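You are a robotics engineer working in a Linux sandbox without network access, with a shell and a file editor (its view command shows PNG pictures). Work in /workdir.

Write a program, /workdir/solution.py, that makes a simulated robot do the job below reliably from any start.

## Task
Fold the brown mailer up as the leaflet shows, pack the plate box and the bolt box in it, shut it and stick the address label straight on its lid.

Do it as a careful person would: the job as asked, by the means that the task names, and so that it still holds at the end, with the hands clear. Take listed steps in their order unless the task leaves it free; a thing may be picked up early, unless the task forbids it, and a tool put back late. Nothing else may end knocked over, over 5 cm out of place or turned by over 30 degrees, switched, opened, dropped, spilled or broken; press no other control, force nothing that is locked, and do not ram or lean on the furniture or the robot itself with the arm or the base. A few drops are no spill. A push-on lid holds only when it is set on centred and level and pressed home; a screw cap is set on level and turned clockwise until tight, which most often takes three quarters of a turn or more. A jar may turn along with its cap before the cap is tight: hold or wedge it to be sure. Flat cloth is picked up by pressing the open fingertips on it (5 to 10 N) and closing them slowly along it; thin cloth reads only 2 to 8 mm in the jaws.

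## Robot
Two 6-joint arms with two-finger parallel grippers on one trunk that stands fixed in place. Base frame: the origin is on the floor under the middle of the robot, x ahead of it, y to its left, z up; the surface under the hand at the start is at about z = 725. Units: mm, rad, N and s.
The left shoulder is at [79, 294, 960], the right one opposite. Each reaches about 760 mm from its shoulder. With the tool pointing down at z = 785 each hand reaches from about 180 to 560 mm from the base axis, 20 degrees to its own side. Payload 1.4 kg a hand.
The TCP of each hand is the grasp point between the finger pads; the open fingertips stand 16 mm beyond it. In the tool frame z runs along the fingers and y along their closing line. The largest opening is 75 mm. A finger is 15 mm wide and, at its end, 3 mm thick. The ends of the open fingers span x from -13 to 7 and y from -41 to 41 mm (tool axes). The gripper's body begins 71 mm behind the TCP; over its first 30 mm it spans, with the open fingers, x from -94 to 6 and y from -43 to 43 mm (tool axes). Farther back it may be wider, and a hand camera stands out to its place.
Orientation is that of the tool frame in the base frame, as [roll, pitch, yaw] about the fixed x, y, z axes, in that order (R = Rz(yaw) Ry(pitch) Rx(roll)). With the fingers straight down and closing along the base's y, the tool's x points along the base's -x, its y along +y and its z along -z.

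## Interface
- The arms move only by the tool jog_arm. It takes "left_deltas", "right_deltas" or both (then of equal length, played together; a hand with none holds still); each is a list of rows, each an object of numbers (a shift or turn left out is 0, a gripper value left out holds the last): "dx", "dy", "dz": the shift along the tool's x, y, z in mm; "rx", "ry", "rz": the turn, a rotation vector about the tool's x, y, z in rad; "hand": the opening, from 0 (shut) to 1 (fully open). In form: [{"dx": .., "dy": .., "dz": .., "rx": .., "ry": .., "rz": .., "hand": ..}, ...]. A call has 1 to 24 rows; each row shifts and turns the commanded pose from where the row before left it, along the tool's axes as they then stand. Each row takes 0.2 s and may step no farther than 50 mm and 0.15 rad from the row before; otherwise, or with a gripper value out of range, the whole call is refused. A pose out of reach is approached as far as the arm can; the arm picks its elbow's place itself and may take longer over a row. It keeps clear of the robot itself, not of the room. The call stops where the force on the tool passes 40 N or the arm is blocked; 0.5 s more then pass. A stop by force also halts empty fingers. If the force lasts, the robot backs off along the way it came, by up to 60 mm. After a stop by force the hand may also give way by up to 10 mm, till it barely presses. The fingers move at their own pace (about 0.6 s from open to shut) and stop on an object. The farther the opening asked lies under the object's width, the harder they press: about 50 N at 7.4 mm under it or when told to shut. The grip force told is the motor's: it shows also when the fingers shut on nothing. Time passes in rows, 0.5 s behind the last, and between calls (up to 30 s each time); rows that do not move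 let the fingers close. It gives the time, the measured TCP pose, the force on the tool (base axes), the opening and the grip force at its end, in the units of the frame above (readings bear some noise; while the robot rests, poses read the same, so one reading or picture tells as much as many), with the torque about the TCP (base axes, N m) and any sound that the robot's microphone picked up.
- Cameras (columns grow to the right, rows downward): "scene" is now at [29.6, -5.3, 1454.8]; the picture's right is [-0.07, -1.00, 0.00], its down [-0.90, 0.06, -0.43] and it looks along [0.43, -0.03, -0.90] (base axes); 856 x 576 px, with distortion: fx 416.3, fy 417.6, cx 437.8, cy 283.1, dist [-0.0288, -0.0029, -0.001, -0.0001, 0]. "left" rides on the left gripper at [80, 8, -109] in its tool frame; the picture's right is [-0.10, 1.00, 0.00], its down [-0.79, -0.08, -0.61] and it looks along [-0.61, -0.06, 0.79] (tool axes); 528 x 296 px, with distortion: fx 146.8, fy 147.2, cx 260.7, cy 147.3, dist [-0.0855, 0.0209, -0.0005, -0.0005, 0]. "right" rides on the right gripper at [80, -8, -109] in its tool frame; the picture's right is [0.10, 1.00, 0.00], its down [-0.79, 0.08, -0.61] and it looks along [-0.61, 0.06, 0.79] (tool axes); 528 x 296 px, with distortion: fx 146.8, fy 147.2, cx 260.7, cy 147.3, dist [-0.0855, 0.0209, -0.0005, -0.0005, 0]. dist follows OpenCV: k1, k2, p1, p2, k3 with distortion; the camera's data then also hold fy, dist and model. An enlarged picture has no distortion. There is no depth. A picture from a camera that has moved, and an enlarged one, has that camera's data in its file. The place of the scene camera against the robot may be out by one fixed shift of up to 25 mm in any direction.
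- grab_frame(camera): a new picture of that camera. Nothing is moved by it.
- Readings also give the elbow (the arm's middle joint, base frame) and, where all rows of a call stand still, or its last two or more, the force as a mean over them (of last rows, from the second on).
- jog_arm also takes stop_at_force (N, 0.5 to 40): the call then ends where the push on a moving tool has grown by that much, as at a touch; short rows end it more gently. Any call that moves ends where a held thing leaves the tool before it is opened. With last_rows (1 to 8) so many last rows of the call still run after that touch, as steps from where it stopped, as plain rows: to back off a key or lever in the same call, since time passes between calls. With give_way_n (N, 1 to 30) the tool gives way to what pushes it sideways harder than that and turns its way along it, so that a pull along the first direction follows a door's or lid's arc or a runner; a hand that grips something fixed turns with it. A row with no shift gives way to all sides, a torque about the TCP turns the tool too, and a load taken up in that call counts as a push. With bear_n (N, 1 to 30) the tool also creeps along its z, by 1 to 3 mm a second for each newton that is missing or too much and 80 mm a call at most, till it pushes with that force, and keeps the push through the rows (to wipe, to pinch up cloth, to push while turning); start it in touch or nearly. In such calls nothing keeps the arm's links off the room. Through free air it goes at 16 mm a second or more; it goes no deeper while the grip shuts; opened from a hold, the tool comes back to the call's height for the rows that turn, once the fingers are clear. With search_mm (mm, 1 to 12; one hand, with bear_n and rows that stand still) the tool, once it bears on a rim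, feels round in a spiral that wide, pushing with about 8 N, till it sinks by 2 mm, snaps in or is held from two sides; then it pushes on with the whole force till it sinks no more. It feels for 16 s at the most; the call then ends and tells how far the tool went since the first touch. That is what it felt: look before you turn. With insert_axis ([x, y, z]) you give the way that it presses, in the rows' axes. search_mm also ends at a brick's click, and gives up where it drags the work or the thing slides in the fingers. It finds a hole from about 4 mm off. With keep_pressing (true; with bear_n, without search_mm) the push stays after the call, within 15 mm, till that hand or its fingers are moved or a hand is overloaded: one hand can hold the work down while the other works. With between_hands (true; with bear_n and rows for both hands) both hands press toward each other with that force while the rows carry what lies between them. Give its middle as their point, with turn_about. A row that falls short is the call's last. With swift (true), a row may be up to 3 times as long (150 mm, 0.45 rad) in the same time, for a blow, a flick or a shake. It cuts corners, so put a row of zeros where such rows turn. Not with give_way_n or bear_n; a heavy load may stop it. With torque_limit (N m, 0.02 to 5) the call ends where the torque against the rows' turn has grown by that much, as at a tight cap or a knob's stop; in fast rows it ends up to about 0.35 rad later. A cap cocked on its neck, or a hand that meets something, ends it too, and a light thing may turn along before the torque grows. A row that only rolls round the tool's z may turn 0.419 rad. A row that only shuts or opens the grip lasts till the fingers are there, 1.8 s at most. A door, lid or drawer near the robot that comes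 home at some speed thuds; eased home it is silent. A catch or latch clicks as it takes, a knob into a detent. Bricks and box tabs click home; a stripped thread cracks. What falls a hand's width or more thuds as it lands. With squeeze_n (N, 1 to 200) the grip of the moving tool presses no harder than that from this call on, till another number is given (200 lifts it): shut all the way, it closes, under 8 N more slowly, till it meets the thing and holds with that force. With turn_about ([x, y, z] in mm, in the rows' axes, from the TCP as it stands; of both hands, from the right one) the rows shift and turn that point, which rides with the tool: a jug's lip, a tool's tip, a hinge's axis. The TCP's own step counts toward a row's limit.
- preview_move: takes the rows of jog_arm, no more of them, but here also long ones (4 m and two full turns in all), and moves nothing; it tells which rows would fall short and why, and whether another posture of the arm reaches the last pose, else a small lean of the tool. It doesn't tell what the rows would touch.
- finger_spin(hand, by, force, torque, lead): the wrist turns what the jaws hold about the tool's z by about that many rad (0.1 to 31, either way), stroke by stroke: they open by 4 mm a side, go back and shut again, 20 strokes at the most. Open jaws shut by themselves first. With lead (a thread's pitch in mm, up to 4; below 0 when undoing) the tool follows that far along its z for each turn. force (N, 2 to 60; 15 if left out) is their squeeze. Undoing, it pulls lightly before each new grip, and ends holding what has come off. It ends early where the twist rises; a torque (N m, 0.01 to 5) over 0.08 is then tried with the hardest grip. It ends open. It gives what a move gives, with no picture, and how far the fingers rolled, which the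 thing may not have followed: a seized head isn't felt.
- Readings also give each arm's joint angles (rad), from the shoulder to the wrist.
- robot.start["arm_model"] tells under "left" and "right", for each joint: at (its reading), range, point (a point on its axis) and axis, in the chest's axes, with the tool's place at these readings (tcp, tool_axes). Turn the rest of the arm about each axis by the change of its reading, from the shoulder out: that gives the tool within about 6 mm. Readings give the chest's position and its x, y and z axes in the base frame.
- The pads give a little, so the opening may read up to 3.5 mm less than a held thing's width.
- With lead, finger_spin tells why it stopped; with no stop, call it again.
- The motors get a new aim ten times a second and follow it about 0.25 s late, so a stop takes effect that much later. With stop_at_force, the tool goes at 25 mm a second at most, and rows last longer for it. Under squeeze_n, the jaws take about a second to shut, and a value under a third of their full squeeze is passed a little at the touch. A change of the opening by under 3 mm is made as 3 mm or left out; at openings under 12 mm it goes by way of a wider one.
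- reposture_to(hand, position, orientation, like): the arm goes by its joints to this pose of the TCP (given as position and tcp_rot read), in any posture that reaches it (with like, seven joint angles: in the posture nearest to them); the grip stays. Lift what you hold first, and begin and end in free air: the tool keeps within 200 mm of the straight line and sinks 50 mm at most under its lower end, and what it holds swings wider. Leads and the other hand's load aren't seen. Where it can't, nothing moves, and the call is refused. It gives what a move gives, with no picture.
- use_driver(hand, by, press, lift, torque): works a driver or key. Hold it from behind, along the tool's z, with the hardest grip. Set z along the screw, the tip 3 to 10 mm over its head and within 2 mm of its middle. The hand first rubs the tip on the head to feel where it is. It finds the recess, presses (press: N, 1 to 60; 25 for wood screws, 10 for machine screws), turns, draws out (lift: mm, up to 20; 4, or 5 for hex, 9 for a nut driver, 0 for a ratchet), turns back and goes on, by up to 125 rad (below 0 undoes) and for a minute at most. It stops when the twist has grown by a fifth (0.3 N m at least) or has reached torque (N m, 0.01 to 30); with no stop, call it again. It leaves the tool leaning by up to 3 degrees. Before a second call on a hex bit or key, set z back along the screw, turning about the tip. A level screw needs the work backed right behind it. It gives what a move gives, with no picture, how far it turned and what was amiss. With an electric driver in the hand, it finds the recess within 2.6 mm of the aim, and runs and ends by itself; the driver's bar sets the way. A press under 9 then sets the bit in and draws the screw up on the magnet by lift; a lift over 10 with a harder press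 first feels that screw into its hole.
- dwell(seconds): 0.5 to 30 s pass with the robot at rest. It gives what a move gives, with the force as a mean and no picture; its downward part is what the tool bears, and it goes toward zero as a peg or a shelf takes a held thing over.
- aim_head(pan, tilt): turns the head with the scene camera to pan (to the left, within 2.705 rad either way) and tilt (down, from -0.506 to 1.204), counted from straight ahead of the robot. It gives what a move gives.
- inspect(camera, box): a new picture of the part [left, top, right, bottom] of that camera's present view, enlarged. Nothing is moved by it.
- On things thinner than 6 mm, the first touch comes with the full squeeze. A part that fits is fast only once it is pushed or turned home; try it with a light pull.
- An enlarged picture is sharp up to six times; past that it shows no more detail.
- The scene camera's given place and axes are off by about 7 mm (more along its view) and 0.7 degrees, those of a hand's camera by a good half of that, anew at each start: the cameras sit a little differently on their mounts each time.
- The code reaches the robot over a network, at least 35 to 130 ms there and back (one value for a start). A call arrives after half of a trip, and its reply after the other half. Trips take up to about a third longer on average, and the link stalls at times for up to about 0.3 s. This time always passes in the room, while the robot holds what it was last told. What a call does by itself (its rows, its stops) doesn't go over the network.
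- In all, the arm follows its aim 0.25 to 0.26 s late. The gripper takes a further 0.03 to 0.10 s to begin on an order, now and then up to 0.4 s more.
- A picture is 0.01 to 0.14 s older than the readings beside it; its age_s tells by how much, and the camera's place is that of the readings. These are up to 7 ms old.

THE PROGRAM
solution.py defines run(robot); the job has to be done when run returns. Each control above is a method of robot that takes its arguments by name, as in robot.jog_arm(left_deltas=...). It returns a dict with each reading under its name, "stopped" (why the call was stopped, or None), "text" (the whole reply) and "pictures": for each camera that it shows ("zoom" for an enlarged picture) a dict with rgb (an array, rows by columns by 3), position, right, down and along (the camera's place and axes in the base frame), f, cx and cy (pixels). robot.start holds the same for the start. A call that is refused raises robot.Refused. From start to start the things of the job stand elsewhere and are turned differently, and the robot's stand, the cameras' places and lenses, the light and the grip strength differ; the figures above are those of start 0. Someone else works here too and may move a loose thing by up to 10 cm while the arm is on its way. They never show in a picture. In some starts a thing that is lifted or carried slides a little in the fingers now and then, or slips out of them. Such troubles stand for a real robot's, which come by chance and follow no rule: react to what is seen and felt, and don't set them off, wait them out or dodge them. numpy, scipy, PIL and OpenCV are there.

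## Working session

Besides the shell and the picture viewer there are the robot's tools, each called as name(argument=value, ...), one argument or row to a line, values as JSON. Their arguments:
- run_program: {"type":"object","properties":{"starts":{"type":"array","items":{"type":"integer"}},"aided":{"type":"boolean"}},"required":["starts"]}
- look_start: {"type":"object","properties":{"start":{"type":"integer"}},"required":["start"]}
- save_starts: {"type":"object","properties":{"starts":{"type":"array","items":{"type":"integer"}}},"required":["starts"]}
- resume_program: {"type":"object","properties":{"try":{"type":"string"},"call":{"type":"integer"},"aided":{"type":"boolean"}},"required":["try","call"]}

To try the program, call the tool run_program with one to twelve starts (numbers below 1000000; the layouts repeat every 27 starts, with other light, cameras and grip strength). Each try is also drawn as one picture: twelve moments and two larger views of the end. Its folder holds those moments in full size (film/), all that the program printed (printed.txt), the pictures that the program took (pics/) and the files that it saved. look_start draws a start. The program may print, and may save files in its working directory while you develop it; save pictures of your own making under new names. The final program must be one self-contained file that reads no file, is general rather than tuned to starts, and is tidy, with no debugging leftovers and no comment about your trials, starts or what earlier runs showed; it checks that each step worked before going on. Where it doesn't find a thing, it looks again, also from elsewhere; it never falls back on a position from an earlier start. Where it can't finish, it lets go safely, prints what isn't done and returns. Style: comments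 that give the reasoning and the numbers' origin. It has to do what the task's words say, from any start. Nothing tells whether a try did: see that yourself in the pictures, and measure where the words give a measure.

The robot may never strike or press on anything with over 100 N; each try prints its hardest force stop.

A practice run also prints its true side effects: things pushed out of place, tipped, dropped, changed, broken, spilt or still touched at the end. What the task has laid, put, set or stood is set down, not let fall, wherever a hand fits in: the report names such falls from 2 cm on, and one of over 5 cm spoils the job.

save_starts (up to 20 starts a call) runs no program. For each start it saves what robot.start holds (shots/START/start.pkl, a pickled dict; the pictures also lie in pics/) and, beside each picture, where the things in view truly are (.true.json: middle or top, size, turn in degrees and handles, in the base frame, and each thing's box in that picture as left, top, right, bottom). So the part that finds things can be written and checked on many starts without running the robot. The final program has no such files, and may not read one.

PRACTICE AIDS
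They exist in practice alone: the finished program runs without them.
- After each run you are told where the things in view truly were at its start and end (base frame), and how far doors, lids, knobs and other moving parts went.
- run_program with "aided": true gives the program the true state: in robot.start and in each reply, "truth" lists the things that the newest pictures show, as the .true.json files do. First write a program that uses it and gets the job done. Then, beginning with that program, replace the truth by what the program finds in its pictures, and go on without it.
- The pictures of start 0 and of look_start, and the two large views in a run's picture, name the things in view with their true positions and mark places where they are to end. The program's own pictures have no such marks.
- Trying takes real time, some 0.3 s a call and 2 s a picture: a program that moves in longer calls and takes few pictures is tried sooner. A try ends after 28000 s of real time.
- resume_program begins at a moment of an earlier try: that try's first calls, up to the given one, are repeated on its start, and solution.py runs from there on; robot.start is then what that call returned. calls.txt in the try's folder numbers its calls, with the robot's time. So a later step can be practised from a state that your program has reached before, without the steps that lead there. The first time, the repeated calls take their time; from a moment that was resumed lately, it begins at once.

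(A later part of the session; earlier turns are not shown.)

```bash
cd /workdir && cat V; cat L; sed -n 1,200p devlayer.py
```

```text
#!/bin/bash
# ./V run 'start regex' lines : compact verbose log from a match on
cd /workdir; d=$(ls -d runs/$1* | head -1)
grep -v travel $d/verbose.txt | sed -E 's/ r e\[[^]]*\] F(\[[^]]*\]) w62[^ ]*/ r\1/; s/ l e\[[^]]*\] F(\[[^]]*\]) w62[^ ]*/ l\1/; s/^([0-9]+)s ([a-z_]+):[0-9]+/\1 \2/; s/\(the readings are from after the stop\); the commanded pose is now the measured one//' | awk -v p="$2" '$0~p{f=1} f' | grep -vE "${X:-^\$}" | cut -c1-${W:-150} | head -${3:-40}
#!/bin/bash
# ./L [lines] [run dir]
cd /workdir; d=${2:-$(ls -dt runs/*/ | head -1)}; d=$(ls -d $d runs/$d* 2>/dev/null | head -1)
grep -v '^ *travel' $d/log.txt | sed 's/, 72[0-9].0. yaw//; s/ tilt 0//; s/\. / /g; s/  */ /g; s/; the commanded pose is now the measured one//' | grep -vE "${X:-^\$}" | cut -c1-${W:-200} | tail -${1:-60}

# ================= development layer =================
import os, sys, json, pickle, time
sys.path.insert(0, '/workdir')
import dev
from dev import log
np.set_printoptions(precision=0, suppress=True, linewidth=200)
Job.dry = 'DRY' in os.environ
TRUTH = {}
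SHORT = {'front wall': 'front', 'back wall': 'back', 'outer wall': 'outer', 'wall top': 'top', 'inner wall': 'inner', 'lid wing': 'wing', 'tuck flap': 'tuck'}
def pname(n):
    n = n.replace('brown mailer ', '')
    for a, b in SHORT.items(): n = n.replace(a, b)
    return n
def sname(n): return pname(n).replace('left ', 'L').replace('right ', 'R').replace('front ear', 'fe').replace('back ear', 'be')
class Counted:
    def __init__(s, robot): s._r = robot; s.n = 0; s.start = robot.start; s.Refused = robot.Refused; s.take(robot.start)
    def take(s, r):
        for t in r.get('truth') or []: TRUTH[t['name']] = t
        if r.get('truth'): LAST[0] = r['truth']
        if 'zoom' in (r.get('pictures') or {}): PICS[0] = r['pictures']['zoom']
    def __getattr__(s, k):
        f = getattr(s._r, k)
        def g(*a, **kw):
            r = f(*a, **kw); s.n += 1; s.take(r); return r
        return g
VERB = [0]; SEEN = {}
def vlog(*a):
    with open('verbose.txt', 'a') as f: print(re.sub(r' +', ' ', ' '.join(map(str, a)).replace('. ', ' ').replace('.]', ']').replace('[ ', '[')), file=f)
def log(*a): dev.log(*a); vlog(*a)
def moved():
    out = [f"{sname(n)}={t['now']:.0f}" for n, t in sorted(TRUTH.items()) if 'now' in t and abs(t['now'] - SEEN.get(n, 0)) > 1.5 and not SEEN.update({n: t['now']})]
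    t = TRUTH.get('brown mailer')
    if t:
        v = np.r_[t['centre'], 2 * t['yaw']]
        if np.abs(v - SEEN.get('m', 0)).max() > 2.5: SEEN['m'] = v; out.append(f"M{np.array(t['centre'])}{t['yaw']:.0f}")
    return '| ' + ' '.join(out) if out else ''
_jog = Rig.call
def jog(s, control, **kw):
    _jog(s, control, **kw); r = s.reading
    if control != 'jog_arm' and 'click' not in r['text']: return
    extra = [l for l in r['text'].split('\n') if l and not l.startswith(('left_', 'right_', 'chest', 'time', 'head', 'left joints', 'right joints'))]
    extra = [e for e in extra if not e.startswith('stops so far')]
    if extra: log(f"{r['time_s']:.0f}s", *[e[:200] for e in extra])
Rig.call = jog
_go = Rig.go
def go(s, paths, **kw):
    ln = sys._getframe(1); ln = ln.f_back if ln.f_code.co_name in ('play', 'touch', 'press') else ln
    where = f"{ln.f_code.co_name}:{ln.f_lineno}"
    if Job.dry:
        for h, path in paths.items():
            path = path if isinstance(path, list) else [path]
            m = s.margin(h, *stack(path)).min()
            cm = [s.arms[h].command(a) for a in path]
            mc = s.margin(h, np.array([c[0] for c in cm]), np.array([c[1] for c in cm])).min()
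            g = min(gap(arm_balls(s.arms[h], *c, a.opening or 0), arm_balls(s.arms[OTHER[h]], *s.commanded[OTHER[h]], s.opening(OTHER[h]))) for a, c in zip(path, cm)) if h == list(paths)[0] else 99
            if min(m, mc) < 0.08 or g < 15: log('WARN', where, h, f'margin {m:.2f} cmd {mc:.2f} gap {g:.0f}')
    if Job.dry and JOB.mailer is not None and ln.f_code.co_name != 'travel':
        for h, path in paths.items():
            if h == JOB.holding: continue
            path = path if isinstance(path, list) else [path]
            for a in path:
                c, r = s.balls(h, a, a.opening if a.opening is not None else s.opening(h)); far = np.linalg.norm(c - a.point, axis=1) > 50
                for n, cloud in JOB.things.items():
                    d = (cKDTree(cloud).query(c)[0] - r).min()
                    if d < 10: log('NEAR', where, h, n, f'{d:.0f}', JOB.mailer.local(a.point))
                for n in PANELS:
                    d = (cKDTree(JOB.mailer(card_points(JOB.angles, [n]))).query(c[far])[0] - r[far]).min()
                    if d < 6: log('NEAR', where, h, n, f'{d:.0f}', JOB.mailer.local(a.point))
    _go(s, paths, **kw)
    if not Job.dry and JOB.mailer is not None:
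        vlog(f"{s.reading['time_s']:.0f}s {where}", *[f"{h[0]} e{JOB.mailer.R.T @ (s.tip(h, s.aims[h].at) - s.aims[h].point)} F{JOB.mailer.R.T @ s.force(h)} w{s.opening(h):.0f}/{s.reading[h + '_gripper_force']:.0f}" + (f" lag{s.commanded[h][0] - s.read(h)[0]}{np.degrees(rotvec(s.commanded[h][1] @ s.read(h)[1].T))} q{np.degrees(s.reading[h + '_joint angles'])}" if VERB[0] > 1 else '') for h in HANDS if h in paths or h == JOB.holding], moved())
Rig.go = go
def note(s, *t): log('  ', *t)
Job.note = note
STRIP = []; DEC = [0]; ONLY = ['']
def addstrip(rgb, tag):
    im = cv2.resize(np.ascontiguousarray(rgb[:, :, ::-1]), (480, 323), interpolation=cv2.INTER_AREA)
    im = (255 * (im / 255.) ** 0.7).astype('uint8'); cv2.putText(im, f'{len(STRIP)} {tag}', (5, 22), 0, 0.7, (0, 255, 255), 2); STRIP.append(im)
    k = (len(STRIP) - 1) // 12 * 12; L = STRIP[k:]; L = L + [im * 0] * (-len(L) % 4)
    cv2.imwrite(f'strip{k // 12}.jpg', np.vstack([np.hstack(L[i:i + 4]) for i in range(0, len(L), 4)]))
def snap(s, tag='', at=(0, 0, 50), half=120, cam='scene', box=None):
    if s.dry: return
    if cam == 'scene':
        if not hasattr(s, '_scene'): s._scene = s.robot.grab_frame(camera='scene')['pictures']['scene']
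        u, v = dev.project(s._scene, s.mailer(*at))[0]; hv = half * 576 / 856
        u = np.clip(u, half, 856 - half); v = np.clip(v, hv, 575 - hv); box = [u - half, v - hv, u + half, v + hv]
    r = s.robot.inspect(camera=cam, box=[int(b) for b in box]) if box is not None else s.robot.grab_frame(camera=cam)
    addstrip(r['pictures']['zoom' if box is not None else cam]['rgb'], tag); tr = r.get('truth') or []
    log(f"SNAP {len(STRIP) - 1} {s.rig.reading['time_s']:.0f}s {tag}:", *sorted(f"{sname(t['name'])}={t['now']:.{DEC[0]}f}" for t in tr if 'now' in t and abs(t['now']) > 1.5 and re.search(ONLY[0], t['name'])),
        *[f"| {t['centre']} yaw {t['yaw']:.0f} tilt {t['tilt']}" for t in tr if t['name'] == 'brown mailer'],
        *[f"| {t['name'][:5]} {Frame(TRUTH['brown mailer']['centre'], TRUTH['brown mailer']['yaw']).local(t['centre'])} {wrap(2 * (t['yaw'] - TRUTH['brown mailer']['yaw'])) / 2:.1f} t{t.get('tilt')}" for t in tr if t['name'] in WATCH])
WATCH = []
Job.snap = snap
def block(centre, yaw, size):
    g = np.meshgrid(*[np.linspace(-a / 2, a / 2, int(a / 12) + 2) for a in size])
    return Frame(centre, yaw)(np.stack(g, -1).reshape(-1, 3))
def true_look(s, fresh=True):
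    if s.dry and s.mailer is not None: return
    if fresh and not s.dry: s.robot.grab_frame(camera='scene')
    t = TRUTH['brown mailer']; s.mailer = Frame([*t['centre'][:2], 725.], t['yaw'])
    for k in ('plate box', 'bolt box'):
        if k in TRUTH: t = TRUTH[k]; s.things[k] = block(t['centre'], t['yaw'], t['size'])
    if 'address label' in TRUTH and 'feeder' not in s.things:
        t = TRUTH['address label']; f = Frame([*t['centre'][:2], 762], t['yaw'])
        s.things['feeder'] = np.vstack([block(f(0, 46, 0), f.yaw, (120, 118, 75)), block(f(0, 0, 38), f.yaw, (90, 75, 1))])
    for n, t in TRUTH.items():
        if 'now' in t: s.angles[pname(n)] = t['now']
def shift(job, hand, spot, goal, n=8):
    a = job.mailer
    job.slide(hand, spot, [Frame(a.origin + (goal.origin - a.origin) * t, a.yaw + wrap(goal.yaw - a.yaw) * t) for t in np.linspace(0, 1, n)[1:]])
def begin(robot, state=None):
    global JOB
    robot = Counted(robot); robot.start = dict(robot.start)
    if 'arm_model' not in robot.start: robot.start['arm_model'] = pickle.load(open('/workdir/shots/0/start.pkl', 'rb'))['arm_model']
    if 'scene' not in robot.start.get('pictures', {}) or 'left' not in robot.start['pictures']: robot.start['pictures'] = pickle.load(open('/workdir/shots/0/start.pkl', 'rb'))['pictures']
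    JOB = job = Job(robot); job.base_calls = 0; job.gauge = None
    if state:
        d = pickle.load(open(state, 'rb'))
        job.rig.commanded = d['cmd']; job.rig.aims = {h: Aim(*a) for h, a in d['aims'].items()}; job.mailer = Frame(*d['mailer']); job.angles = d['angles']; job.things = d['things']; job.blocks = {k: Block(*v) for k, v in d.get('blocks', {}).items()}; job.base_calls = d['n']; job.holding = d.get('holding'); job.edge = d.get('edge', 0); job.packed = d.get('packed', set()); job.tried = []; job.pried = d.get('pried', set()); job.locked = d.get('locked', {h for h in HANDS if job.bent(f'{h} outer', f'{h} top', f'{h} inner') > 250})
        for h, e in d.get('errors', {}).items(): job.rig.arms[h].errors = e
        job.scene_error = d.get('scene_error', job.scene_error); job.scene = d.get('scene', job.scene); job.rig.mounts = d.get('mounts', job.rig.mounts); job.gauge = d.get('gauge')
        for k, v in d['truth'].items(): TRUTH.setdefault(k, v)
        if Job.dry: robot._r.set(d['cmd'], d['open'])
    return job
def mark(job, name, quiet=False):
    n = job.base_calls + job.robot.n
    pickle.dump(dict(cmd=job.rig.commanded, aims={h: (a.point, a.R, a.opening, a.force, a.at) for h, a in job.rig.aims.items()}, mailer=(job.mailer.origin, job.mailer.yaw),
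                     angles=job.angles, things=job.things, blocks={k: (b.centre, b.R, b.size) for k, b in job.blocks.items()}, n=n, holding=job.holding, edge=job.edge, packed=job.packed, pried=job.pried, locked=job.locked, errors={h: job.rig.arms[h].errors for h in HANDS}, scene_error=job.scene_error, scene=job.scene, mounts=job.rig.mounts, gauge=job.gauge, truth=TRUTH, open={h: job.rig.opening(h) for h in HANDS}), open(f'{name}.pkl', 'wb'))
    open('marks.txt', 'a').write(f'{name} {n}\n')
def overlay(job, view, card, tag=''):
    im = np.ascontiguousarray(view.rgb.astype('uint8')); k = 960 / im.shape[1]; im = cv2.resize(im, None, fx=k, fy=k, interpolation=cv2.INTER_CUBIC)
    keep, points, pixels, normals, on = card.rim(view)
    for p, o in zip(pixels, on): cv2.circle(im, tuple(np.round(((p + .5) * k - .5) * 8).astype(int)), 12, (0, 0, 255) if o else (255, 0, 0), -1, cv2.LINE_AA, 3)
    addstrip(im, tag)
LOOKS = [0]
def shown(job, view, card, doubts):
    T = {pname(t['name']): t['now'] for t in LAST[0] if 'now' in t}
    if SHOW[0] > 1 or (SHOW[0] and doubts): overlay(job, view, card, job.what)
    log('      true/seen', *[f"{sname(n)}={T[n]:.0f}/{card.angles[n]:.0f}{'!' if abs(T[n] - card.angles[n]) > 9 else ''}" for n in sorted(T) if abs(T[n] - job.told.get(n, 0)) > 2.5 or abs(T[n] - card.angles[n]) > 9],
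        *[f"| err {card.frame.origin[:2] - t['centre'][:2]} {wrap(card.frame.yaw - t['yaw']):.1f}" for t in LAST[0] if t['name'] == 'brown mailer'])
    job.told = {**job.told, **T}; LOOKS[0] += 1
    pickle.dump(dict(png=cv2.imencode('.png', PICS[0]['rgb'])[1], pic={k: v for k, v in PICS[0].items() if k != 'rgb'}, balls=view.balls, error=job.scene_error, mailer=(job.mailer.origin, job.mailer.yaw),
                     prior=job.angles, doubts=doubts, truth=T, what=job.what, place=[(t['centre'], t['yaw']) for t in LAST[0] if t['name'] == 'brown mailer']), open(f'look{LOOKS[0]:02d}.pkl', 'wb'))
Job.told = {}; Job.what = ''; PICS = [None]
def begun(job, what, count):
    job.what = re.sub('^the | is not| does not', '', what)[:22]
    log(f"== {job.rig.reading['time_s']:.0f}s {job.what}{' RETRY' * bool(count)}")
    if not count and not job.dry: mark(job, re.sub(' ', '_', job.what), quiet=True)
Job.begun = begun
SHOW = [1]; LAST = [[]]
Job.shown = shown
_look = Job.look
Job.look = lambda s, *a, **k: 1.0 if s.dry else _look(s, *a, **k)
def true_things(job):
    m, a = job.mailer, dict(job.angles); job.mailer = None; true_look(job, False)
    if m is not None: job.mailer, job.angles = m, a
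def tr(job, tag, hand='left', cam=True):
    r = job.rig.reading
    tag = f"{tag} w{r[hand + '_gripper_width']:.0f} F{job.mailer.R.T @ job.rig.force(hand)}"
    if cam: job.snap(tag, cam=hand, box=[170, 90, 360, 218])
    else: job.snap(tag)

TRACE = [1]
Job.trace = lambda job, tag, hand: tr(job, tag, hand, TRACE[0] == 2) if TRACE[0] else None
if Job.dry:
    _pose = Rig.pose
    Rig.pose = lambda s, h: (s.aims[h].tcp, s.aims[h].R) if hasattr(s, 'aims') else _pose(s, h)
def home(job): job.park()
def guarded(f):
    def run(robot):
        if Job.dry: return f(robot)
        t0 = time.time()
        try: f(robot)
        except Exception as e:
            import traceback
            log('CRASH', repr(e)[:200], *[f'{t.name}:{t.lineno}' for t in traceback.extract_tb(e.__traceback__)][1:])
            try: JOB.snap('crash')
            except Exception: pass
        log(f'END real {time.time() - t0:.0f}s cpu {time.process_time():.0f}s sim {JOB.rig.reading["time_s"]:.0f}s calls {JOB.robot.n}')
    return run

def seen_block(job, view, block):
    if not SHOW[0] or job.dry: return
    im = np.ascontiguousarray(view.rgb.astype('uint8')); k = 960 / im.shape[1]; im = cv2.resize(im, None, fx=k, fy=k, interpolation=cv2.INTER_CUBIC)
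    for p in block.rim(view)[1]: cv2.circle(im, tuple(np.round(((p + .5) * k - .5) * 8).astype(int)), 12, (255, 0, 0), -1, cv2.LINE_AA, 3)
    addstrip(im, 'block')
Job.seen_block = seen_block
if Job.dry:
    fit_block = lambda view, name, block, *a: (block, 1.0, 1.0)
    def dry_sight(job, names, camera='scene'):
        for n in names:
            t = TRUTH['address label' if n == 'label' else n]
            if n not in job.blocks: job.remember(n, Block(t['centre'], yawed(t['yaw']), SIZES[n]))
            if n == 'label' and n not in job.things: job.remember(n, Block(job.mailer(LABEL_SPOT), job.mailer.R, SIZES[n]))
        return []
    Job.sight = dry_sight
    def dry_find(job):
        t = TRUTH['brown mailer']; job.mailer = Frame([*t['centre'][:2], 725.], t['yaw'])
    Job.find_mailer = dry_find
```

```bash
cd /workdir && W=170 ./V 125_start8 'front wall stand' 75 | grep -E "pry|==|SNAP|hold|BLOCK" | cut -c1-170 | head -50
```

```text
== 255s front wall stand
 holder left free 24 apart 45 at [-46 0 3] z [5 -3 -8] x [7 -4 6]
337 hold l[-2 1 10] 
339 hold l[0 -3 15] 
346 pry l[1 -1 16] r e[-2 1 4] F[1 0 0] w75/0 
349 pry l[-1 -1 15] r e[4 -2 -3] F[-0 1 9] w75/0 
352 pry l[0 -3 16] r e[5 -3 -5] F[0 0 20] w75/0 
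353 pry l[1 -2 14] r e[0 -0 -0] F[1 -1 21] w75/0 
354 pry l[0 -2 15] r e[1 5 1] F[-0 -4 20] w64/11 
356 pry l[2 -1 14] r e[-1 3 -1] F[-0 -7 19] w58/0 
359 pry l[1 0 16] r e[-7 -4 4] F[-0 0 12] w75/0 
362 pry l[1 -2 16] r e[-0 -2 -1] F[-2 1 0] w75/0 
365 pry l[1 -2 16] r e[4 -4 -2] F[-1 0 9] w75/0 
368 pry l[0 -2 16] r e[4 -5 -6] F[-1 -1 20] w75/0 
369 pry l[1 -1 15] r e[0 -1 -0] F[1 -1 21] w75/0 
370 pry l[-0 -1 15] r e[1 4 1] F[-1 -5 20] w64/13 
372 pry l[-0 -0 16] r e[-2 3 0] F[-1 -5 19] w58/0 
376 pry l[0 -1 15] r e[-5 -3 4] F[-1 -0 12] w75/0 
378 pry l[0 -2 15] r e[1 -0 -1] F[-1 1 0] w75/0 
381 pry l[1 -1 16] r e[5 -2 -2] F[0 1 10] w75/0 
384 pry l[0 -2 15] r e[5 -3 -6] F[-0 0 19] w75/0 
385 pry l[-1 -2 14] r e[0 -1 -0] F[0 -0 20] w75/0 
386 pry l[2 -2 16] r e[2 9 1] F[-2 -2 18] w64/5 
389 pry l[1 -1 14] r e[-3 6 1] F[-0 -6 20] w58/0 
392 pry l[1 -1 16] r e[-6 -1 4] F[0 1 13] w75/0 
394 pry l[1 -1 16] r e[1 -1 -2] F[3 -1 0] w75/0 
398 pry l[1 -1 16] r e[3 -3 -3] F[1 -1 10] w75/0 
400 pry l[-0 -1 15] r e[4 -6 -5] F[-1 1 18] w75/0 
401 pry l[1 -1 15] r e[-0 -0 -0] F[1 0 22] w75/0 
403 pry l[-0 -1 15] r e[1 9 1] F[-0 -4 19] w65/10 
405 pry l[1 -1 15] r e[-2 3 -0] F[0 -7 21] w58/0 | M[415 200 726]-100
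408 pry l[1 -0 16] r e[-6 -4 4] F[-1 -1 12] w75/0 
410 pry l[1 -0 16] r e[-0 -1 -4] F[-0 -0 0] w75/0 
414 pry l[-1 -1 15] r e[4 -3 -3] F[1 -0 10] w75/0 
416 pry l[-0 -0 15] r e[4 -4 -5] F[-0 -1 20] w75/0 
```

```bash
cd /workdir && cat src/m_job.py src/n_place.py
```

```text
# ---------------------------------------------------------------- the job

# Where fingertips may stand on the card: x from, to, y from, to.
BASE = (-100, 100, -58, 58)
FLAPS = {"left": (-168, -110, -58, 58), "right": (110, 168, -58, 58)}


def stack(aims):
    return np.array([a.tcp for a in aims]), np.array([a.R for a in aims])


def together(*works):
    return {hand: sum((work.get(hand, []) for work in works), []) for hand in HANDS if any(hand in work for work in works)}


def apart(a, b):
    """How far two frames differ (mm), with a degree as the 2 mm that it makes at the box's corners."""
    return np.linalg.norm(a.origin - b.origin) + 2 * abs(wrap(a.yaw - b.yaw))


def sweep(name, low, high, step=20):
    return [{name: angle} for angle in np.arange(low, high + 1, step)]


class Job:
    def __init__(self, robot):
        self.robot, self.rig = robot, Rig(robot)
        self.table, self.edge = 725.0, 0.0
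        self.mailer, self.angles = None, dict.fromkeys(CREASES, np.float64(0))
        self.blocks, self.things = {}, {}
        self.holding, self.pried, self.locked, self.packed, self.tried = None, set(), set(), set(), []
        self.scene, self.scene_error = robot.start["pictures"]["scene"], (np.eye(3), np.zeros(3))

    # ------------------------------------------------------------ looking

    def view(self, camera, points=None, hidden_by=None):
        """A new picture; with `points` an enlarged one of the part that shows them."""
        rig = self.rig
        error = self.scene_error if camera == "scene" else rig.camera_error(camera, rig.read(camera))
        balls = [rig.balls(h, rig.here(h)) for h in HANDS]
        balls = np.vstack([b[0] for b in balls]), np.concatenate([b[1] for b in balls])
        if points is None:
            picture = self.robot.grab_frame(camera=camera)["pictures"][camera]
            self.scene = picture if camera == "scene" else self.scene
        else:
            whole = View(self.scene, balls, error)
            pixels = whole.project(points)
            low, high = np.maximum(pixels.min(0) - 20, 0), np.minimum(pixels.max(0) + 20, whole.size - 1)
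            picture = self.robot.inspect(camera=camera, box=[int(v) for v in (*low, *high)])["pictures"]["zoom"]
        return View(picture, balls, error, hidden_by)

    def search(self, view):
        """Searches the whole view for the mailer, first within 60 degrees of its last turn; a shut box only
        there, as it looks the same either way round. Gives its place and the share of its outline that shows."""
        turns = [] if self.mailer is None else [self.mailer.yaw + np.arange(-60, 61, 4)]
        best = None, -1
        for yaws in turns + [range(-180, 180, 4)] * int(self.bent("lid") < 45):
            card = Card(locate_card(view, self.angles, self.table, yaws), self.angles)
            card, found, _ = fit_card([view], card, {"place": (15, 4), "camera": (3, 0.3)}, (8, 6, 4, 3, 3))
            self.note(f"search {share(found):.2f} {card.frame.origin} {card.frame.yaw:.0f}")
            best = max(best, (card.frame, share(found)), key=lambda option: option[1])
            if best[1] > 0.5:
                break
        return best

    def find_mailer(self):
        """Searches with the hands out of the way, and with the head turned otherwise if that is not enough."""
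        for pan, tilt in ((0.08, 1.05), (0.08, 0.9), (-0.3, 1.05), (0.45, 1.05)):
            self.robot.aim_head(pan=pan, tilt=tilt)
            frame, matched = self.search(self.view("scene"))
            if matched > 0.5:
                self.mailer = frame
                return
        raise GiveUp("the mailer is not to be seen")

    def approach(self, hand, aim):
        """Takes the hand to an aim in the mailer's frame. A mailer that no hand holds may be moved meanwhile."""
        self.travel(hand, aim.placed(self.mailer))
        if self.holding or self.dry:
            return
        view = self.view("scene")
        here = share(fit_card([view], Card(self.mailer, self.angles), {"place": (1.5, 0.5)}, (3, 3))[1])
        self.note(f"approach {here:.2f}")
        if here < 0.6:
            frame, there = self.search(view)
            if there > here + 0.15 and apart(frame, self.mailer) > 8:
                self.mailer = frame
                raise Blocked("the mailer has been moved")

    def look(self, *doubts, place=(6, 2)):
        """Measures the mailer anew. Each doubt is a list of shapes that some creases may have by now;
        `place` says how far (mm, degrees) it may have moved. Gives the share of its outline that was found."""
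        region = self.mailer(np.vstack([card_points({**self.angles, **shape}) for shapes in ([{}], *doubts) for shape in shapes]))
        view = self.view("scene", np.vstack([region + 20 * way for way in np.r_[np.eye(3), -np.eye(3)][[0, 1, 3, 4]]]))
        slack = {"place": place, "camera": (0.7, 0.1), **{name: 2.5 for name in CREASES if name not in locked_shape(self.locked)}}
        card, found, _ = fit_card([view], Card(self.mailer, self.angles), slack, (40, 30, 20, 12, 8, 5, 4, 4))
        for shapes in doubts:
            card = likeliest(view, card, shapes)
        if doubts:
            card, found, _ = fit_card([view], card, {**slack, "place": (3, 1)}, (8, 5, 4, 4))
        self.note(f"look share {share(found):.2f} moved {self.mailer.local(card.frame.origin)[:2]} {card.frame.yaw - self.mailer.yaw:.1f}")
        self.shown(view, card, doubts)
        self.mailer, self.angles = card.frame, {**card.angles, **locked_shape(self.locked)}
        return share(found)

    def shown(self, view, card, doubts):
        pass

    def viewpoints(self, hand, count, seed):
        """Poses over the blank whose pictures show much of its outline, with the wrist as varied as can be."""
        random, tree, outline = np.random.default_rng(seed), self.obstacles(), self.mailer(card_points({}))
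        options = []
        while len(options) < 150:
            R = pointing(random.uniform(-180, 180), random.uniform(0, 55), random.uniform(-180, 180))
            aim = Aim(self.mailer(random.uniform(-200, 200), random.uniform(-130, 250), random.uniform(60, 140)), R, 0)
            # The hand's camera sits 80 mm out and 109 mm back, and looks 38 degrees across the fingers.
            sight = unit(outline - aim.tcp - R @ vec(80, 0, -109)) @ R
            shown = (np.abs(sight @ vec(0.79, 0, 0.61)) < 0.85 * (sight @ vec(-0.61, 0, 0.79))) & (sight[:, 0] > -0.85)
            if shown.mean() > 0.55 and self.reach(hand, [aim]) > 0.2 and self.clearance(hand, [aim], tree)[0] > 50:
                options.append(aim)
        joints = self.rig.arms[hand].solve(*stack(options))[0]
        chosen = [int(np.argmax([a.point[2] - 200 * a.R[2, 2] for a in options]))]
        while len(chosen) < count:
            chosen.append(np.linalg.norm(joints[:, None] - joints[chosen], axis=2).min(1).argmax())
        return [options[chosen[0]]] + [options[i] for i in sorted(chosen[1:], key=lambda i: joints[i, 5])]

    def calibrate(self, seed):
        """Lets each hand look at the flat blank and touch it. Tells whether the blank lay still meanwhile."""
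        calibration, first = Calibration(self.rig, self.mailer), self.mailer
        for hand in HANDS:
            count = 0
            for aim in self.viewpoints(hand, 8, seed):
                self.travel(hand, aim)
                self.rig.wait(0.5)
                view = self.view(hand)
                _, found, covariance = fit_card([view], Card(self.mailer, {}), {"camera": (15, 5)}, (25, 25, 16, 12, 8, 5, 4, 3, 3))
                if share(found) > 0.65:
                    misses = calibration.add_view(hand, view, covariance[-6:, -6:])
                    self.mailer, count = calibration.frame(), count + 1
            if count < 5:
                return False
            # Pictures leave some doubt how far the camera is behind the fingertips; a touch settles it.
            options = [Aim(p, pointing(0, 0, 180), 0) for p in self.mailer(card_points({}, ("base", "front", "back", "lid")))
                       if abs(self.mailer.local(p)[0]) < 80 and -100 < self.mailer.local(p)[1] < 220]
            spot = max(options, key=lambda a: self.reach(hand, [a])).moved(CARD / 2 * UP)
            self.travel(hand, spot.moved(25 * UP))
            self.rig.touch(hand, spot)
            misses = calibration.add_touch(hand)
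            self.mailer = calibration.frame()
            self.let_go(hand)
            self.park()
        if apart(self.search(self.view("scene"))[0], first) > 5:
            return False
        view = self.view("scene", self.mailer(card_points({})))
        found = fit_card([view], Card(self.mailer, {}), {"camera": (15, 1)}, (40, 30, 16, 12, 8, 5, 4, 3, 3))[1]
        self.scene_error = view.error()
        self.note(f"calibrated misses {misses * 10} scene {share(found):.2f} {view.eye - view.told[0]} {calibration.found * 10}")
        return True

    # ------------------------------------------------------------ getting about

    def obstacles(self, card=True):
        clouds = list(self.things.values()) + ([self.mailer(card_points(self.angles))] if card and self.mailer is not None else [])
        return cKDTree(np.vstack(clouds + [np.zeros(3)]))

    def clearance(self, hand, aims, tree, table=True):
        """For each aim the arm's least distance from things, table, robot and other arm."""
        opening = self.rig.opening(hand) if aims[-1].opening is None else aims[-1].opening
        centres, radii = balls = arm_balls(self.rig.arms[hand], *stack(aims), opening)
        free = np.minimum(tree.query(centres)[0] - 3, centres[..., 2] - self.table + 20 * (not table)) - radii
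        return np.minimum(free.min(-1), gap(balls, self.rig.balls(OTHER[hand])) - 15)

    def reach(self, hand, aims):
        return self.rig.margin(hand, *stack(aims)).min()

    def room(self, hand, aims, names):
        """How much room (mm) aims in the mailer's frame leave to things and to the named panels.
        The distance from the arm's limits counts too, with 100 mm for a radian."""
        arm, aims = self.rig.arms[hand], [a.placed(self.mailer) for a in aims]
        tree = cKDTree(np.vstack([self.mailer(card_points(self.angles, names)), *self.things.values()]))
        commands = map(np.array, zip(*[arm.command(a) for a in aims]))
        balls = [arm_balls(arm, a.tcp, a.R, a.opening) for a in aims]
        free = min((tree.query(centres)[0] - radii).min() for centres, radii in balls)
        return min(free, 100 * self.reach(hand, aims), 100 * self.rig.margin(hand, *commands).min())

    def home(self, hand, aside=400):
        return Aim(vec(300, -SIDE[hand] * aside, self.table + 230), pointing(0, 10, 180), self.rig.aims[hand].opening)

    def park(self, aside=400):
        """Takes the hands that hold nothing to the sides, where they hide nothing."""
        for hand in HANDS:
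            if hand != self.holding:
                self.travel(hand, self.home(hand, aside))

    def travel(self, hand, goal):
        """Takes a hand that is clear of everything to `goal`. Where something is in the way, three
        waypoints (near the start, halfway, near the goal) are shifted at random till it is passed."""
        rig, random = self.rig, np.random.default_rng(0)
        if np.linalg.norm(goal.point - rig.aims[hand].point) < 1 and np.allclose(goal.R, rig.aims[hand].R):
            return
        tree = self.obstacles()
        start = Aim(rig.aims[hand].point, rig.aims[hand].R, goal.opening, at=rig.aims[hand].at)
        need = min(20, self.clearance(hand, [start, goal], tree).min() - 1)
        margin = min(0.06, self.reach(hand, [start, goal]) - 0.01)
        direct = rig.glide(hand, start, goal)
        anchors = start, direct[(len(direct) - 1) // 2], goal

        def rate(shifts):
            stops = [start] + [a.moved(shift) for a, shift in zip(anchors, shifts) if shift.any()] + [goal]
            path = [a for one, two in zip(stops, stops[1:]) for a in rig.glide(hand, one, two)]
            lack = np.maximum(need - self.clearance(hand, path, tree), 0) + 300 * np.maximum(margin - rig.margin(hand, *stack(path)), 0)
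            return lack.sum() + 3 * lack.max() + 0.01 * np.abs(shifts).sum(), lack.max(), shifts, path
        best = rate(np.zeros((3, 3)))
        for attempt in range(400):
            if best[1] < 0.5 + attempt / 100:
                break
            change = random.normal((0, 0, 0.5), 1, (3, 3)) * random.choice((10, 30, 60)) * (random.random((3, 1)) < 0.6)
            best = min(best, rate(best[2] * (random.random() > 0.1) + change), key=lambda option: option[0])
        self.note(f"travel {hand} attempt {attempt} lack {best[1]:.0f} need {need:.0f}")
        rig.go({hand: best[3]}, step=45, swing=0.145)
        # In free air a hand whose command is known comes within 4 mm of its aim.
        if hand in rig.adrift or np.linalg.norm(rig.tip(hand, goal.at) - goal.point) > 8:
            self.note(f"reset {hand}")
            rig.reset(hand)
            rig.go({hand: goal})

    def note(self, *text):
        pass

    # ------------------------------------------------------------ holding the card down

    def holder(self, hand, panel, cost, work=(), shapes=()):
        """The best way for `hand` to stand with both fingertips on the rectangle `panel` (mailer frame), and
        its score. It keeps clear of the other hand's aims `work` and of the card as it is and in all `shapes`.
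        `cost` rates a spot in mm."""
        rig, (x0, x1, y0, y1), z = self.rig, panel, CARD
        options = []
        for stance, tilt, azimuth in itertools.product((62,), (0, 12, 24, 36), range(0, 360, 30)):
            for camera in (azimuth, azimuth + 180) if tilt else (azimuth,):
                R = pointing(azimuth, tilt, camera)
                dx, dy = np.abs(R[:2, 1]) * stance / 2 + 8
                if x1 - x0 > 2 * dx and y1 - y0 > 2 * dy:
                    options += [Aim((x, y, z), R, stance) for x in np.arange(x0 + dx, x1 - dx, 15)
                                for y in np.linspace(y0 + dy, y1 - dy, 5)]
        price = np.array([0.1 * cost(*a.point[:2]) + 0.35 * np.degrees(np.arccos(-a.R[2, 2])) for a in options])
        tcp, R = stack(options)
        margin = np.minimum(rig.margin(hand, self.mailer(tcp), self.mailer.R @ R), (self.mailer(tcp)[:, 0] - self.edge - 25) / 100)
        other, work = rig.arms[OTHER[hand]], [a.placed(self.mailer) for a in work] + [rig.aims[OTHER[hand]]]
        poses = [pose for a in work for pose in ((a.tcp, a.R), other.true(*other.command(a)))]
        balls = arm_balls(other, *map(np.array, zip(*poses)), max(a.opening or 0 for a in work))
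        worker = cKDTree(balls[0].reshape(-1, 3)), np.tile(balls[1], len(poses))
        cards = np.vstack([card_points({**self.angles, **shape}) for shape in ({}, *shapes)])
        tree = cKDTree(np.vstack([self.mailer(cards[cards[:, 2] > z + 7]), *self.things.values()]))
        best = -1e9, None, 0, 0
< truncated lines 257-266 >
...ker[1][nearest]).min((0, 2)) - radii).min() - 3
            free = (tree.query([centres, centres + 25 * UP])[0] - radii).min() - 5
            score = min(between, 40) / 2 + 5 * min(between - 10, 0) + min(free, 20) / 2 + 5 * min(free - 7, 0) - price[i]
            if score > best[0]:
                best = score, options[i], free, between
        if best[1]:
            self.note(f"holder {hand} free {best[2]:.0f} apart {best[3]:.0f} at {best[1].point} z {best[1].R[:, 2] * 10} x {best[1].R[:, 0] * 10}")
        return best[:2]

    def hold(self, hand, *wishes, force=26):
        """Holds the card down; the wishes are those of `holder`."""
        stand = self.holder(hand, *wishes)[1]
        if stand is None:
            raise Blocked("no place to hold the card down")
        self.approach(hand, stand.moved(25 * UP))
        self.rig.press(hand, stand.placed(self.mailer), force)
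        self.holding = hand

    def let_go(self, hand, rise=30):
        aim, self.holding = self.rig.aims[hand], None if self.holding == hand else self.holding
        self.rig.go({hand: [aim.moved(0), aim.moved(rise * UP)]}, step=15)

    # ------------------------------------------------------------ placing the mailer

    def space(self, frames):
        """How far (mm) the card would be from other things and from the robot's trunk, and its base from
        the table's edge, at each frame."""
        outline = frames(card_points(self.angles)[::5, None])
        distance = np.minimum(self.obstacles(card=False).query(outline, distance_upper_bound=60)[0], outline[..., 0] - 110).min(0)
        corners = frames(np.array(list(itertools.product(BASE[:2], BASE[2:], [0])))[:, None])
        return np.minimum(np.minimum(distance, 60), corners[..., 0].min(0) - self.edge + 15)

    def rate(self, frames, work):
        """The room (mm; 100 for a radian from the arms' limits) that `work` would have with the mailer at each frame."""
        rig, card, room = self.rig, cKDTree(card_points(self.angles)), self.space(frames) + 5
        # To brush a box that is yet to be packed does no harm, so the boxes count as 6 mm lower.
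        things = cKDTree(np.vstack([cloud - 6 * UP * ("box" in name) for name, cloud in self.things.items()]))
        for hand in HANDS:
            arm = rig.arms[hand]
            if hand not in work and not self.locked:
                # It will have to hold the base down, which it can to 620 mm from its first joint.
                room = np.minimum(room, (620 - np.linalg.norm((frames(50 * SIDE[hand], 0, 0) - arm.foot)[:, :2], axis=1)) / 2)
            for step in work.get(hand, ()):
                live = np.flatnonzero(room > -15)
                aim = step.placed(frames[live])
                centres, radii = arm_balls(arm, aim.tcp, aim.R, step.opening)
                rooms = [room[live], 100 * rig.margin(hand, aim.tcp, aim.R), 100 * rig.margin(hand, *arm.command(aim)) + 4,
                         (things.query(centres, distance_upper_bound=80)[0] - radii).min(1),
                         (card.query(frames[live].local(np.swapaxes(centres[:, -LINKS:], 0, 1)), distance_upper_bound=80)[0].T - radii[-LINKS:]).min(1) + 10]
                if step.tcp[2] < 25 and step.force[2] < -5:
                    rooms.append(aim.tcp[:, 0] - self.edge - 25)
                room[live] = np.min(rooms, 0)
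        return room

    def worth(self, frames, work):
        """The room for `work`, where more than 20 mm add little and less than 10 count threefold."""
        return np.interp(self.rate(frames, work), (-100, 10, 20, 35), (-320, 10, 20, 26))

    def best_place(self, work):
        """The best frame for `work` that is not needlessly far away: its score, its worth and the frame."""
        def rated(*axes):
            x, y, yaw = np.reshape(np.meshgrid(*axes, indexing="ij"), (3, -1))
            places = Frame(np.c_[x, y, 0 * x + self.table], yaw)
            way = 0.03 * np.linalg.norm(places.origin - self.mailer.origin, axis=1) + 0.08 * np.abs(wrap(yaw - self.mailer.yaw))
            return places, self.worth(places, together(work, self.handle())), way
        grid = range(340, 520, 15), range(-180, 350, 20), range(-130, -45, 8)
        places, worth, way = rated(*grid)
        # Places beyond a narrow pass between other things are second best, those cut off a last resort.
        space, detour = self.space(places), 0
        for width, price in ((8, 12), (2, 45)):
            regions = ndimage.label((space > width).reshape([*map(len, grid)]), np.ones((3, 3, 3)))[0].ravel()
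            detour = detour + price * (regions != regions[np.where(space > width, way, np.inf).argmin()])
        best = (worth - way - detour).argmax()
        steps = np.linspace(-1, 1, 7)
        places, worth, way = rated(places.origin[best, 0] + 15 * steps, places.origin[best, 1] + 20 * steps, places.yaw[best] + 8 * steps)
        return (worth - way).max() - detour[best], worth[(worth - way).argmax()], places[(worth - way).argmax()]

    def arrange(self, *works):
        """Moves the mailer, if need be, to where one of the `works` has room, and gives that work's number."""
        goal = None
        self.sight([name for name in SIZES if name in self.things])
        for count in range(12):
            here = np.array([self.worth(self.mailer[None], work)[0] for work in works])
            if here.max() < 14 and goal is None:
                _, best, goal = max(map(self.best_place, works[:6]), key=lambda option: option[0])
            if goal is None or here.max() > min(best - 4, 14) - count:
                break
            self.note(f"arrange from {self.mailer.origin[:2]} {self.mailer.yaw:.0f} worth {here} to {goal.origin[:2]} {goal.yaw:.0f} worth {best:.0f}")
            try:
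                (self.drag if self.handle() else self.slide)(self.route(goal))
            except Blocked as reason:
                self.note(f"BLOCKED arrange: {reason}")
                self.recover()
            self.review(place=(10, 4))
        self.note(f"arranged {self.mailer.origin[:2]} {self.mailer.yaw:.0f} worth {here}")
        if here.max() < -15:
            raise Blocked("there is no room")
        return int(here.argmax())

    def handle(self):
        """The pinch on a wall by which the box can be dragged, as work; none if it has to be slid."""
        if self.holding and self.rig.aims[self.holding].opening < 10:
            return {self.holding: [self.rig.aims[self.holding].placed(self.mailer.inverse())]}
        return {"right": [front_grip()]} if len(self.locked) == 2 and self.bent("lid") < 45 else {}

    def bent(self, *creases):
        return sum(self.angles.get(name, 0.0) for name in creases)

    def route(self, goal):
        """Frames that lead the mailer to `goal` past the other things. It may turn either way round."""
        start, best = self.mailer, (np.inf,)
        shifts = np.array(list(itertools.product(range(-120, 121, 15), range(-120, 121, 15), [0])), float)
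        links = (np.linalg.norm(shifts[:, None] - shifts, axis=-1) / 10) ** 2
        spin = wrap(goal.yaw - start.yaw)
        for angle in [spin] + [spin - 360 * np.sign(spin)] * int(abs(spin) > 90):
            parts = np.linspace(0, 1, int(max(abs(angle) / 10, np.linalg.norm(goal.origin - start.origin) / 25)) + 3)
            stations = [Frame(start.origin + (goal.origin - start.origin) * t + shifts, np.full(len(shifts), start.yaw + angle * t)) for t in parts]
            costs = [np.maximum(20 - self.space(f), 0) ** 2 + np.maximum(10 - self.rate(f, self.handle()), 0) ** 2 / 3 + 4 for f in stations]
            costs[0] = costs[-1] = np.where(shifts.any(1), np.inf, 0)
            chain, cost = cheapest_chain(costs, links)
            best = min(best, (cost, [f[i] for f, i in zip(stations, chain)]), key=lambda b: b[0])
        self.note(f"route cost {best[0]:.0f} space {min(self.space(f[None])[0] for f in best[1]):.0f}")
        return best[1]

    def footholds(self, hand, stroke):
        """The best ways for a shut fingertip to stand on level card while the mailer goes through the frames
        `stroke`. For each its room (mm), its spot in the mailer's frame, and its aims as one array."""
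        rig, poses, spots = self.rig, panel_poses(self.angles), []
        for name, (R, t) in poses.items():
            low, high = SAMPLES[name].min(0) + 22, SAMPLES[name].max(0) - 22
            if abs(R[2, 2]) > cos(4) and (low < high)[:2].all() and "wing" not in name:
                spots += [R @ vec(x, y, 0) + t + CARD / 2 * UP for x in (low[0], high[0]) for y in (low[1], high[1])]
        cards, things, options = card_points(self.angles), self.obstacles(card=False), []
        ways = [(0, 0), (90, 0), (0, 15), (0, 30)] + [(SIDE[hand] * a, t) for a in (45, 90) for t in (15, 30)]
        # Hands on spots close together have to lean apart.
        for spot, choice in itertools.product(spots, (ways, ways[-1:])):
            raised, best = cKDTree(np.vstack([cards[cards[:, 2] > spot[2] + 7], 999 * UP])), (-np.inf,)
            for (azimuth, tilt), camera in itertools.product(choice, (0, 180)):
                R = pointing(azimuth, tilt, azimuth + camera)
                aim = Aim(stroke(spot), np.tile(R, (len(stroke.yaw), 1, 1)), 0)
                room = min(100 * rig.margin(hand, aim.tcp, aim.R).min(), aim.point[:, 0].min() - self.edge - 15, 25)
                if room - tilt / 6 > max(best[0], 0):
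                    pulling = rig.arms[hand].command(aim.moved(0, force=7 * unit(np.gradient(aim.point, axis=0)) - 13 * UP))
                    centres, radii = rig.balls(hand, aim, 0)
                    free = np.minimum(things.query(centres)[0], raised.query(stroke.local(np.swapaxes(centres, 0, 1)))[0].T)
                    room = min(room, (free - radii).min(), 100 * rig.margin(hand, *pulling).min())
                    best = max(best, (room - tilt / 6, spot, aim), key=lambda b: b[0])
            options += [best] * int(best[0] > 2)
        return options

    def slide(self, frames):
        """Draws the mailer along the first few of `frames` by a fingertip of each hand. One hand alone cannot
        steer it, since the card rubs on the table as far out as its panels reach; it can only bring it nearer."""
        rig = self.rig
        self.release()
        self.park()
        worth = lambda left, right: min(left[0], right[0], 15) + min(np.linalg.norm(left[1] - right[1]), 280) / 8
        between = lambda left, right: gap(rig.balls("left", left[2], 0), rig.balls("right", right[2], 0)).min()
        for count in (7, 5, 3, 2, 4):
            stroke = Frame([f.origin for f in frames[:count]], [f.yaw for f in frames[:count]])
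            options = {hand: self.footholds(hand, stroke) for hand in HANDS}
            pairs = sorted(itertools.product(*options.values()), key=lambda p: -worth(*p))
            stands = next((dict(zip(HANDS, p)) for p in pairs[:400] if worth(*p) > 24 and between(*p) > 45), None)
            if stands:
                break
        else:
            singles = [{hand: option} for hand in HANDS for option in options[hand]]
            if not singles:
                raise Blocked("the mailer is out of reach")
            middle = card_points(self.angles).mean(0)
            stands = min(singles, key=lambda single: sum(np.linalg.norm(spot - middle) for _, spot, _ in single.values()))
        self.note(f"slide {len(stroke.yaw)} of {len(frames)}", *[f"{h} {p[0]:.0f} {p[1][:2]} {p[2].R[0, :, 2] * 10}" for h, p in stands.items()])
        ways = {hand: [Aim(point, aim.R[0], 0) for point in aim.point] for hand, (_, _, aim) in stands.items()}
        for hand, way in ways.items():
            self.approach(hand, way[0].moved(25 * UP).placed(self.mailer.inverse()))
        try:
            self.draw(ways, 13)
        finally:
            self.mailer = min(frames[:count], key=lambda f: sum(np.linalg.norm(f(spot) - rig.tip(hand)) for hand, (_, spot, _) in stands.items()))
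        self.park()

    def draw(self, ways, force=11):
        """Stands each hand of {hand: aims} on its first aim, and draws what lies under it along the others."""
        rig, bias, plans = self.rig, {hand: np.zeros(3) for hand in ways}, {}
        heading = lambda way: way / (np.linalg.norm(way) + 2)
        for hand, way in ways.items():
            rig.press(hand, way[0], force)
            # The joints' play takes up about 8 mm before a fingertip moves.
            plan = [(two.moved(8 * heading(two.point - one.point)), heading(two.point - one.point)) for one, two in zip(way, way[1:])]
            plans[hand] = plan + plan[-1:] * 7

        # The friction on the table, about 0.35, bends the soft arms back by 6 mm a newton. It is fed forward,
        # and what they still lag adds to the pull, up to what the fingertips' own friction can give.
        def pulling(hand, aim):
            pull = 0.35 * force * heading(lag(hand, aim)) + bias[hand]
            return aim.moved(0, force=pull * min(0.62 * force / (np.linalg.norm(pull) + 1e-9), 1) - force * UP)
        lag = lambda hand, aim: (aim.point - rig.tip(hand, aim.at)) * (1 - UP)
        for stage in zip(*plans.values()):
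            rig.go({hand: pulling(hand, aim) for hand, (aim, _) in zip(ways, stage)}, step=12)
            for hand, (aim, _) in zip(ways, stage):
                bias[hand] = 0.9 * bias[hand] + 0.15 * lag(hand, aim) * (not self.dry)
            if all(lag(hand, plan[-1][0]) @ plan[-1][1] < 2.5 and step is plan[-1] for step, (hand, plan) in zip(stage, plans.items())):
                break
        self.note("slid", *[f"miss {lag(h, plans[h][-1][0])} bias {bias[h]}" for h in ways])
        # Bent arms would shoot the load on as they lift.
        rest = {hand: rig.here(hand, way[0].at).moved(0, 0) for hand, way in ways.items()}
        rig.go({hand: [aim.moved(0, force=-force * UP), aim, aim.moved(30 * UP)] for hand, aim in rest.items()}, step=15)

    def drag(self, frames):
        """Moves the box along `frames` by the wall that a hand holds."""
        self.park()
        self.hold_front()
        rig, hand = self.rig, self.holding
        held = rig.aims[hand]
        grip = rig.here(hand, held.at).moved(0, held.opening, -3 * UP).placed(self.mailer.inverse())
        rig.go({hand: [grip.placed(frame) for frame in frames]}, step=15, swing=0.06)
        rig.go({hand: rig.aims[hand].moved(0, force=held.force)}, step=8)
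        self.mailer = frames[-1]

    # ------------------------------------------------------------ folding

    def play(self, hand, aims, **options):
        """Plays aims given in the mailer's frame. A hand that holds the card down leans against their push."""
        paths = {hand: [a.placed(self.mailer) for a in aims]}
        if self.holding == OTHER[hand]:
            stand = self.rig.aims[self.holding]
            paths[self.holding] = [stand.moved(0, force=stand.force * UP - 0.7 * a.force * (1 - UP))
                                   for a in paths[hand]]
        self.rig.go(paths, **options)
```

```bash
cd /workdir && X='^ *(holder|approach|search|reset)' W=165 ./V 125_start8 'right side wall locked' 52
```

```text
== 1190s right side wall locked
 arranged [386 205] -100 worth [15]
 look share 0.91 moved [-0 -0] -0.0
 true/seen | err [1 0] 0.3
1203 roll_side l e[4 1 -0] F[2 2 15] w9/33 r e[6 -0 -3] F[3 -1 -0] w0/44 
1206 track l e[5 1 0] F[0 2 14] w9/33 r e[-3 1 3] F[1 -0 -3] w0/45 | Rinner=34 Router=24 Rtop=9
1207 track l e[5 1 0] F[0 2 14] w9/33 r e[-2 -1 5] F[2 -1 -0] w37/0 | Router=52
1209 track l e[5 1 0] F[0 2 14] w9/33 r e[6 -1 -7] F[3 -2 1] w75/0 | Rinner=24 Router=49 Rtop=4
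1210 track l e[4 0 0] F[1 -0 16] w9/33 r e[18 -3 -16] F[3 1 1] w75/0 | Rinner=21 Router=46 Rtop=3
1212 track l e[5 1 -0] F[-0 -2 17] w9/34 r e[34 6 -22] F[5 3 5] w75/1 | Rinner=44 Router=27 Rtop=12
1213 roll_side l e[4 1 -0] F[1 1 15] w9/33 r e[61 4 -24] F[7 2 3] w56/3 | Rinner=60 Router=16 Rtop=14
1214 roll_side l e[4 1 -0] F[0 1 16] w9/33 r e[74 5 -31] F[10 1 4] w57/4 | Rinner=64
1215 roll_side l e[4 1 -0] F[0 -0 17] w9/34 r e[74 5 -30] F[8 2 4] w57/3 
1216 roll_side l e[3 1 -0] F[1 0 16] w9/32 r e[73 5 -25] F[9 1 4] w53/3 | Rinner=67 Rtop=12 M[384 206 726]-100
1216 roll_side l e[3 1 -0] F[1 -0 16] w9/33 r e[73 5 -25] F[8 1 4] w53/4 
1217 roll_side l e[3 1 -0] F[-1 0 16] w9/33 r e[73 5 -25] F[9 2 3] w53/4 
1218 roll_side l e[3 0 -0] F[0 -0 16] w9/33 r e[72 6 -25] F[9 1 4] w49/4 | Rinner=72
1219 roll_side l e[3 0 -0] F[1 -0 16] w9/34 r e[72 6 -24] F[9 1 4] w49/4 
1220 roll_side l e[3 0 -0] F[0 -1 16] w9/33 r e[72 6 -24] F[9 1 4] w49/4 
1220 roll_side l e[3 0 0] F[0 -0 17] w9/33 r e[71 6 -20] F[11 -0 4] w44/4 | Rinner=75
1221 roll_side l e[3 0 0] F[0 -0 17] w9/33 r e[71 6 -20] F[8 2 4] w44/4 
1222 roll_side l e[3 0 0] F[0 -0 16] w9/33 r e[71 6 -20] F[8 1 3] w44/4 
1223 roll_side l e[3 0 0] F[-0 1 15] w9/34 r e[65 7 -13] F[8 -0 4] w39/3 | Rinner=88 Router=21
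1224 roll_side l e[3 0 0] F[-1 0 16] w9/33 r e[65 7 -13] F[8 1 4] w39/3 
1224 roll_side l e[3 0 0] F[-0 0 16] w9/33 r e[65 7 -13] F[8 1 4] w39/4 
1226 roll_side l e[0 -0 0] F[-1 -2 14] w9/34 r e[63 10 -1] F[10 1 3] w17/5 | Rinner=101 Router=11 Rtop=9 M[386 212 726]-99
1228s stopped in row 6 (right hand): the held thing left the tool; the commanded pose is now the measured one
1243 latch_side l e[-0 -1 0] F[-1 2 14] w9/34 r e[18 5 -12] F[1 1 6] w13/1 | Rinner=97 Router=-0 Rtop=3
1245 latch_side l e[-0 -1 -0] F[-2 1 15] w9/34 r e[17 4 -2] F[3 2 12] w3/19 | Rinner=101 Rtop=0
1247 latch_side l e[-0 -1 -0] F[-2 3 14] w9/34 r e[17 4 -1] F[3 1 17] w3/19 
1248 latch_side l e[-0 -1 -0] F[-2 2 14] w9/33 r e[17 3 -1] F[2 2 22] w3/18 
 BLOCKED the right side wall is not locked: the side wall is not between the fingers
1252 recover l e[-0 -1 -0] F[-2 0 16] w9/33 r e[0 3 -3] F[3 -0 -0] w17/0 | Rinner=68 Router=21 Rtop=2
1256 recover l e[-1 -3 -3] F[0 0 -2] w23/0 | Router=18 M[383 217 726]-97
 look share 0.88 moved [-13 -3] 2.3
 true/seen | err [1 -1] -0.4
== 1269s right side wall locked RETRY
 arrange from [385 218] -97 worth [-15] to [375 240] -55 worth 15
 route cost 20 space 39
 slide 4 of 7 left 2 [86 -40] [ 0 0 -10]
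1284 draw l e[-0 1 -0] F[1 1 10] w0/45 | M[380 219 726]-98
1285 draw l e[-1 -1 -1] F[0 -1 12] w0/44 
1287 draw l e[-2 -12 -0] F[-2 -5 15] w0/44 
1288 draw l e[-1 -4 -0] F[-1 -6 14] w0/45 | M[394 216 726]-97
1289 draw l e[-0 5 -0] F[-0 -6 12] w0/45 | M[411 216 726]-96
 slid miss [-5 1 0] bias [1 -1 0]
1292 draw l e[1 -5 -4] F[0 1 -0] w0/44 
 look share 0.61 moved [20 26] -18.7
 true/seen | err [-3 0] 0.9
 arrange from [410 216] -95 worth [-38] to [375 240] -55 worth 15
 route cost 16 space 39
 slide 4 of 6 left 5 [86 -40] [ 0 0 -10]
```

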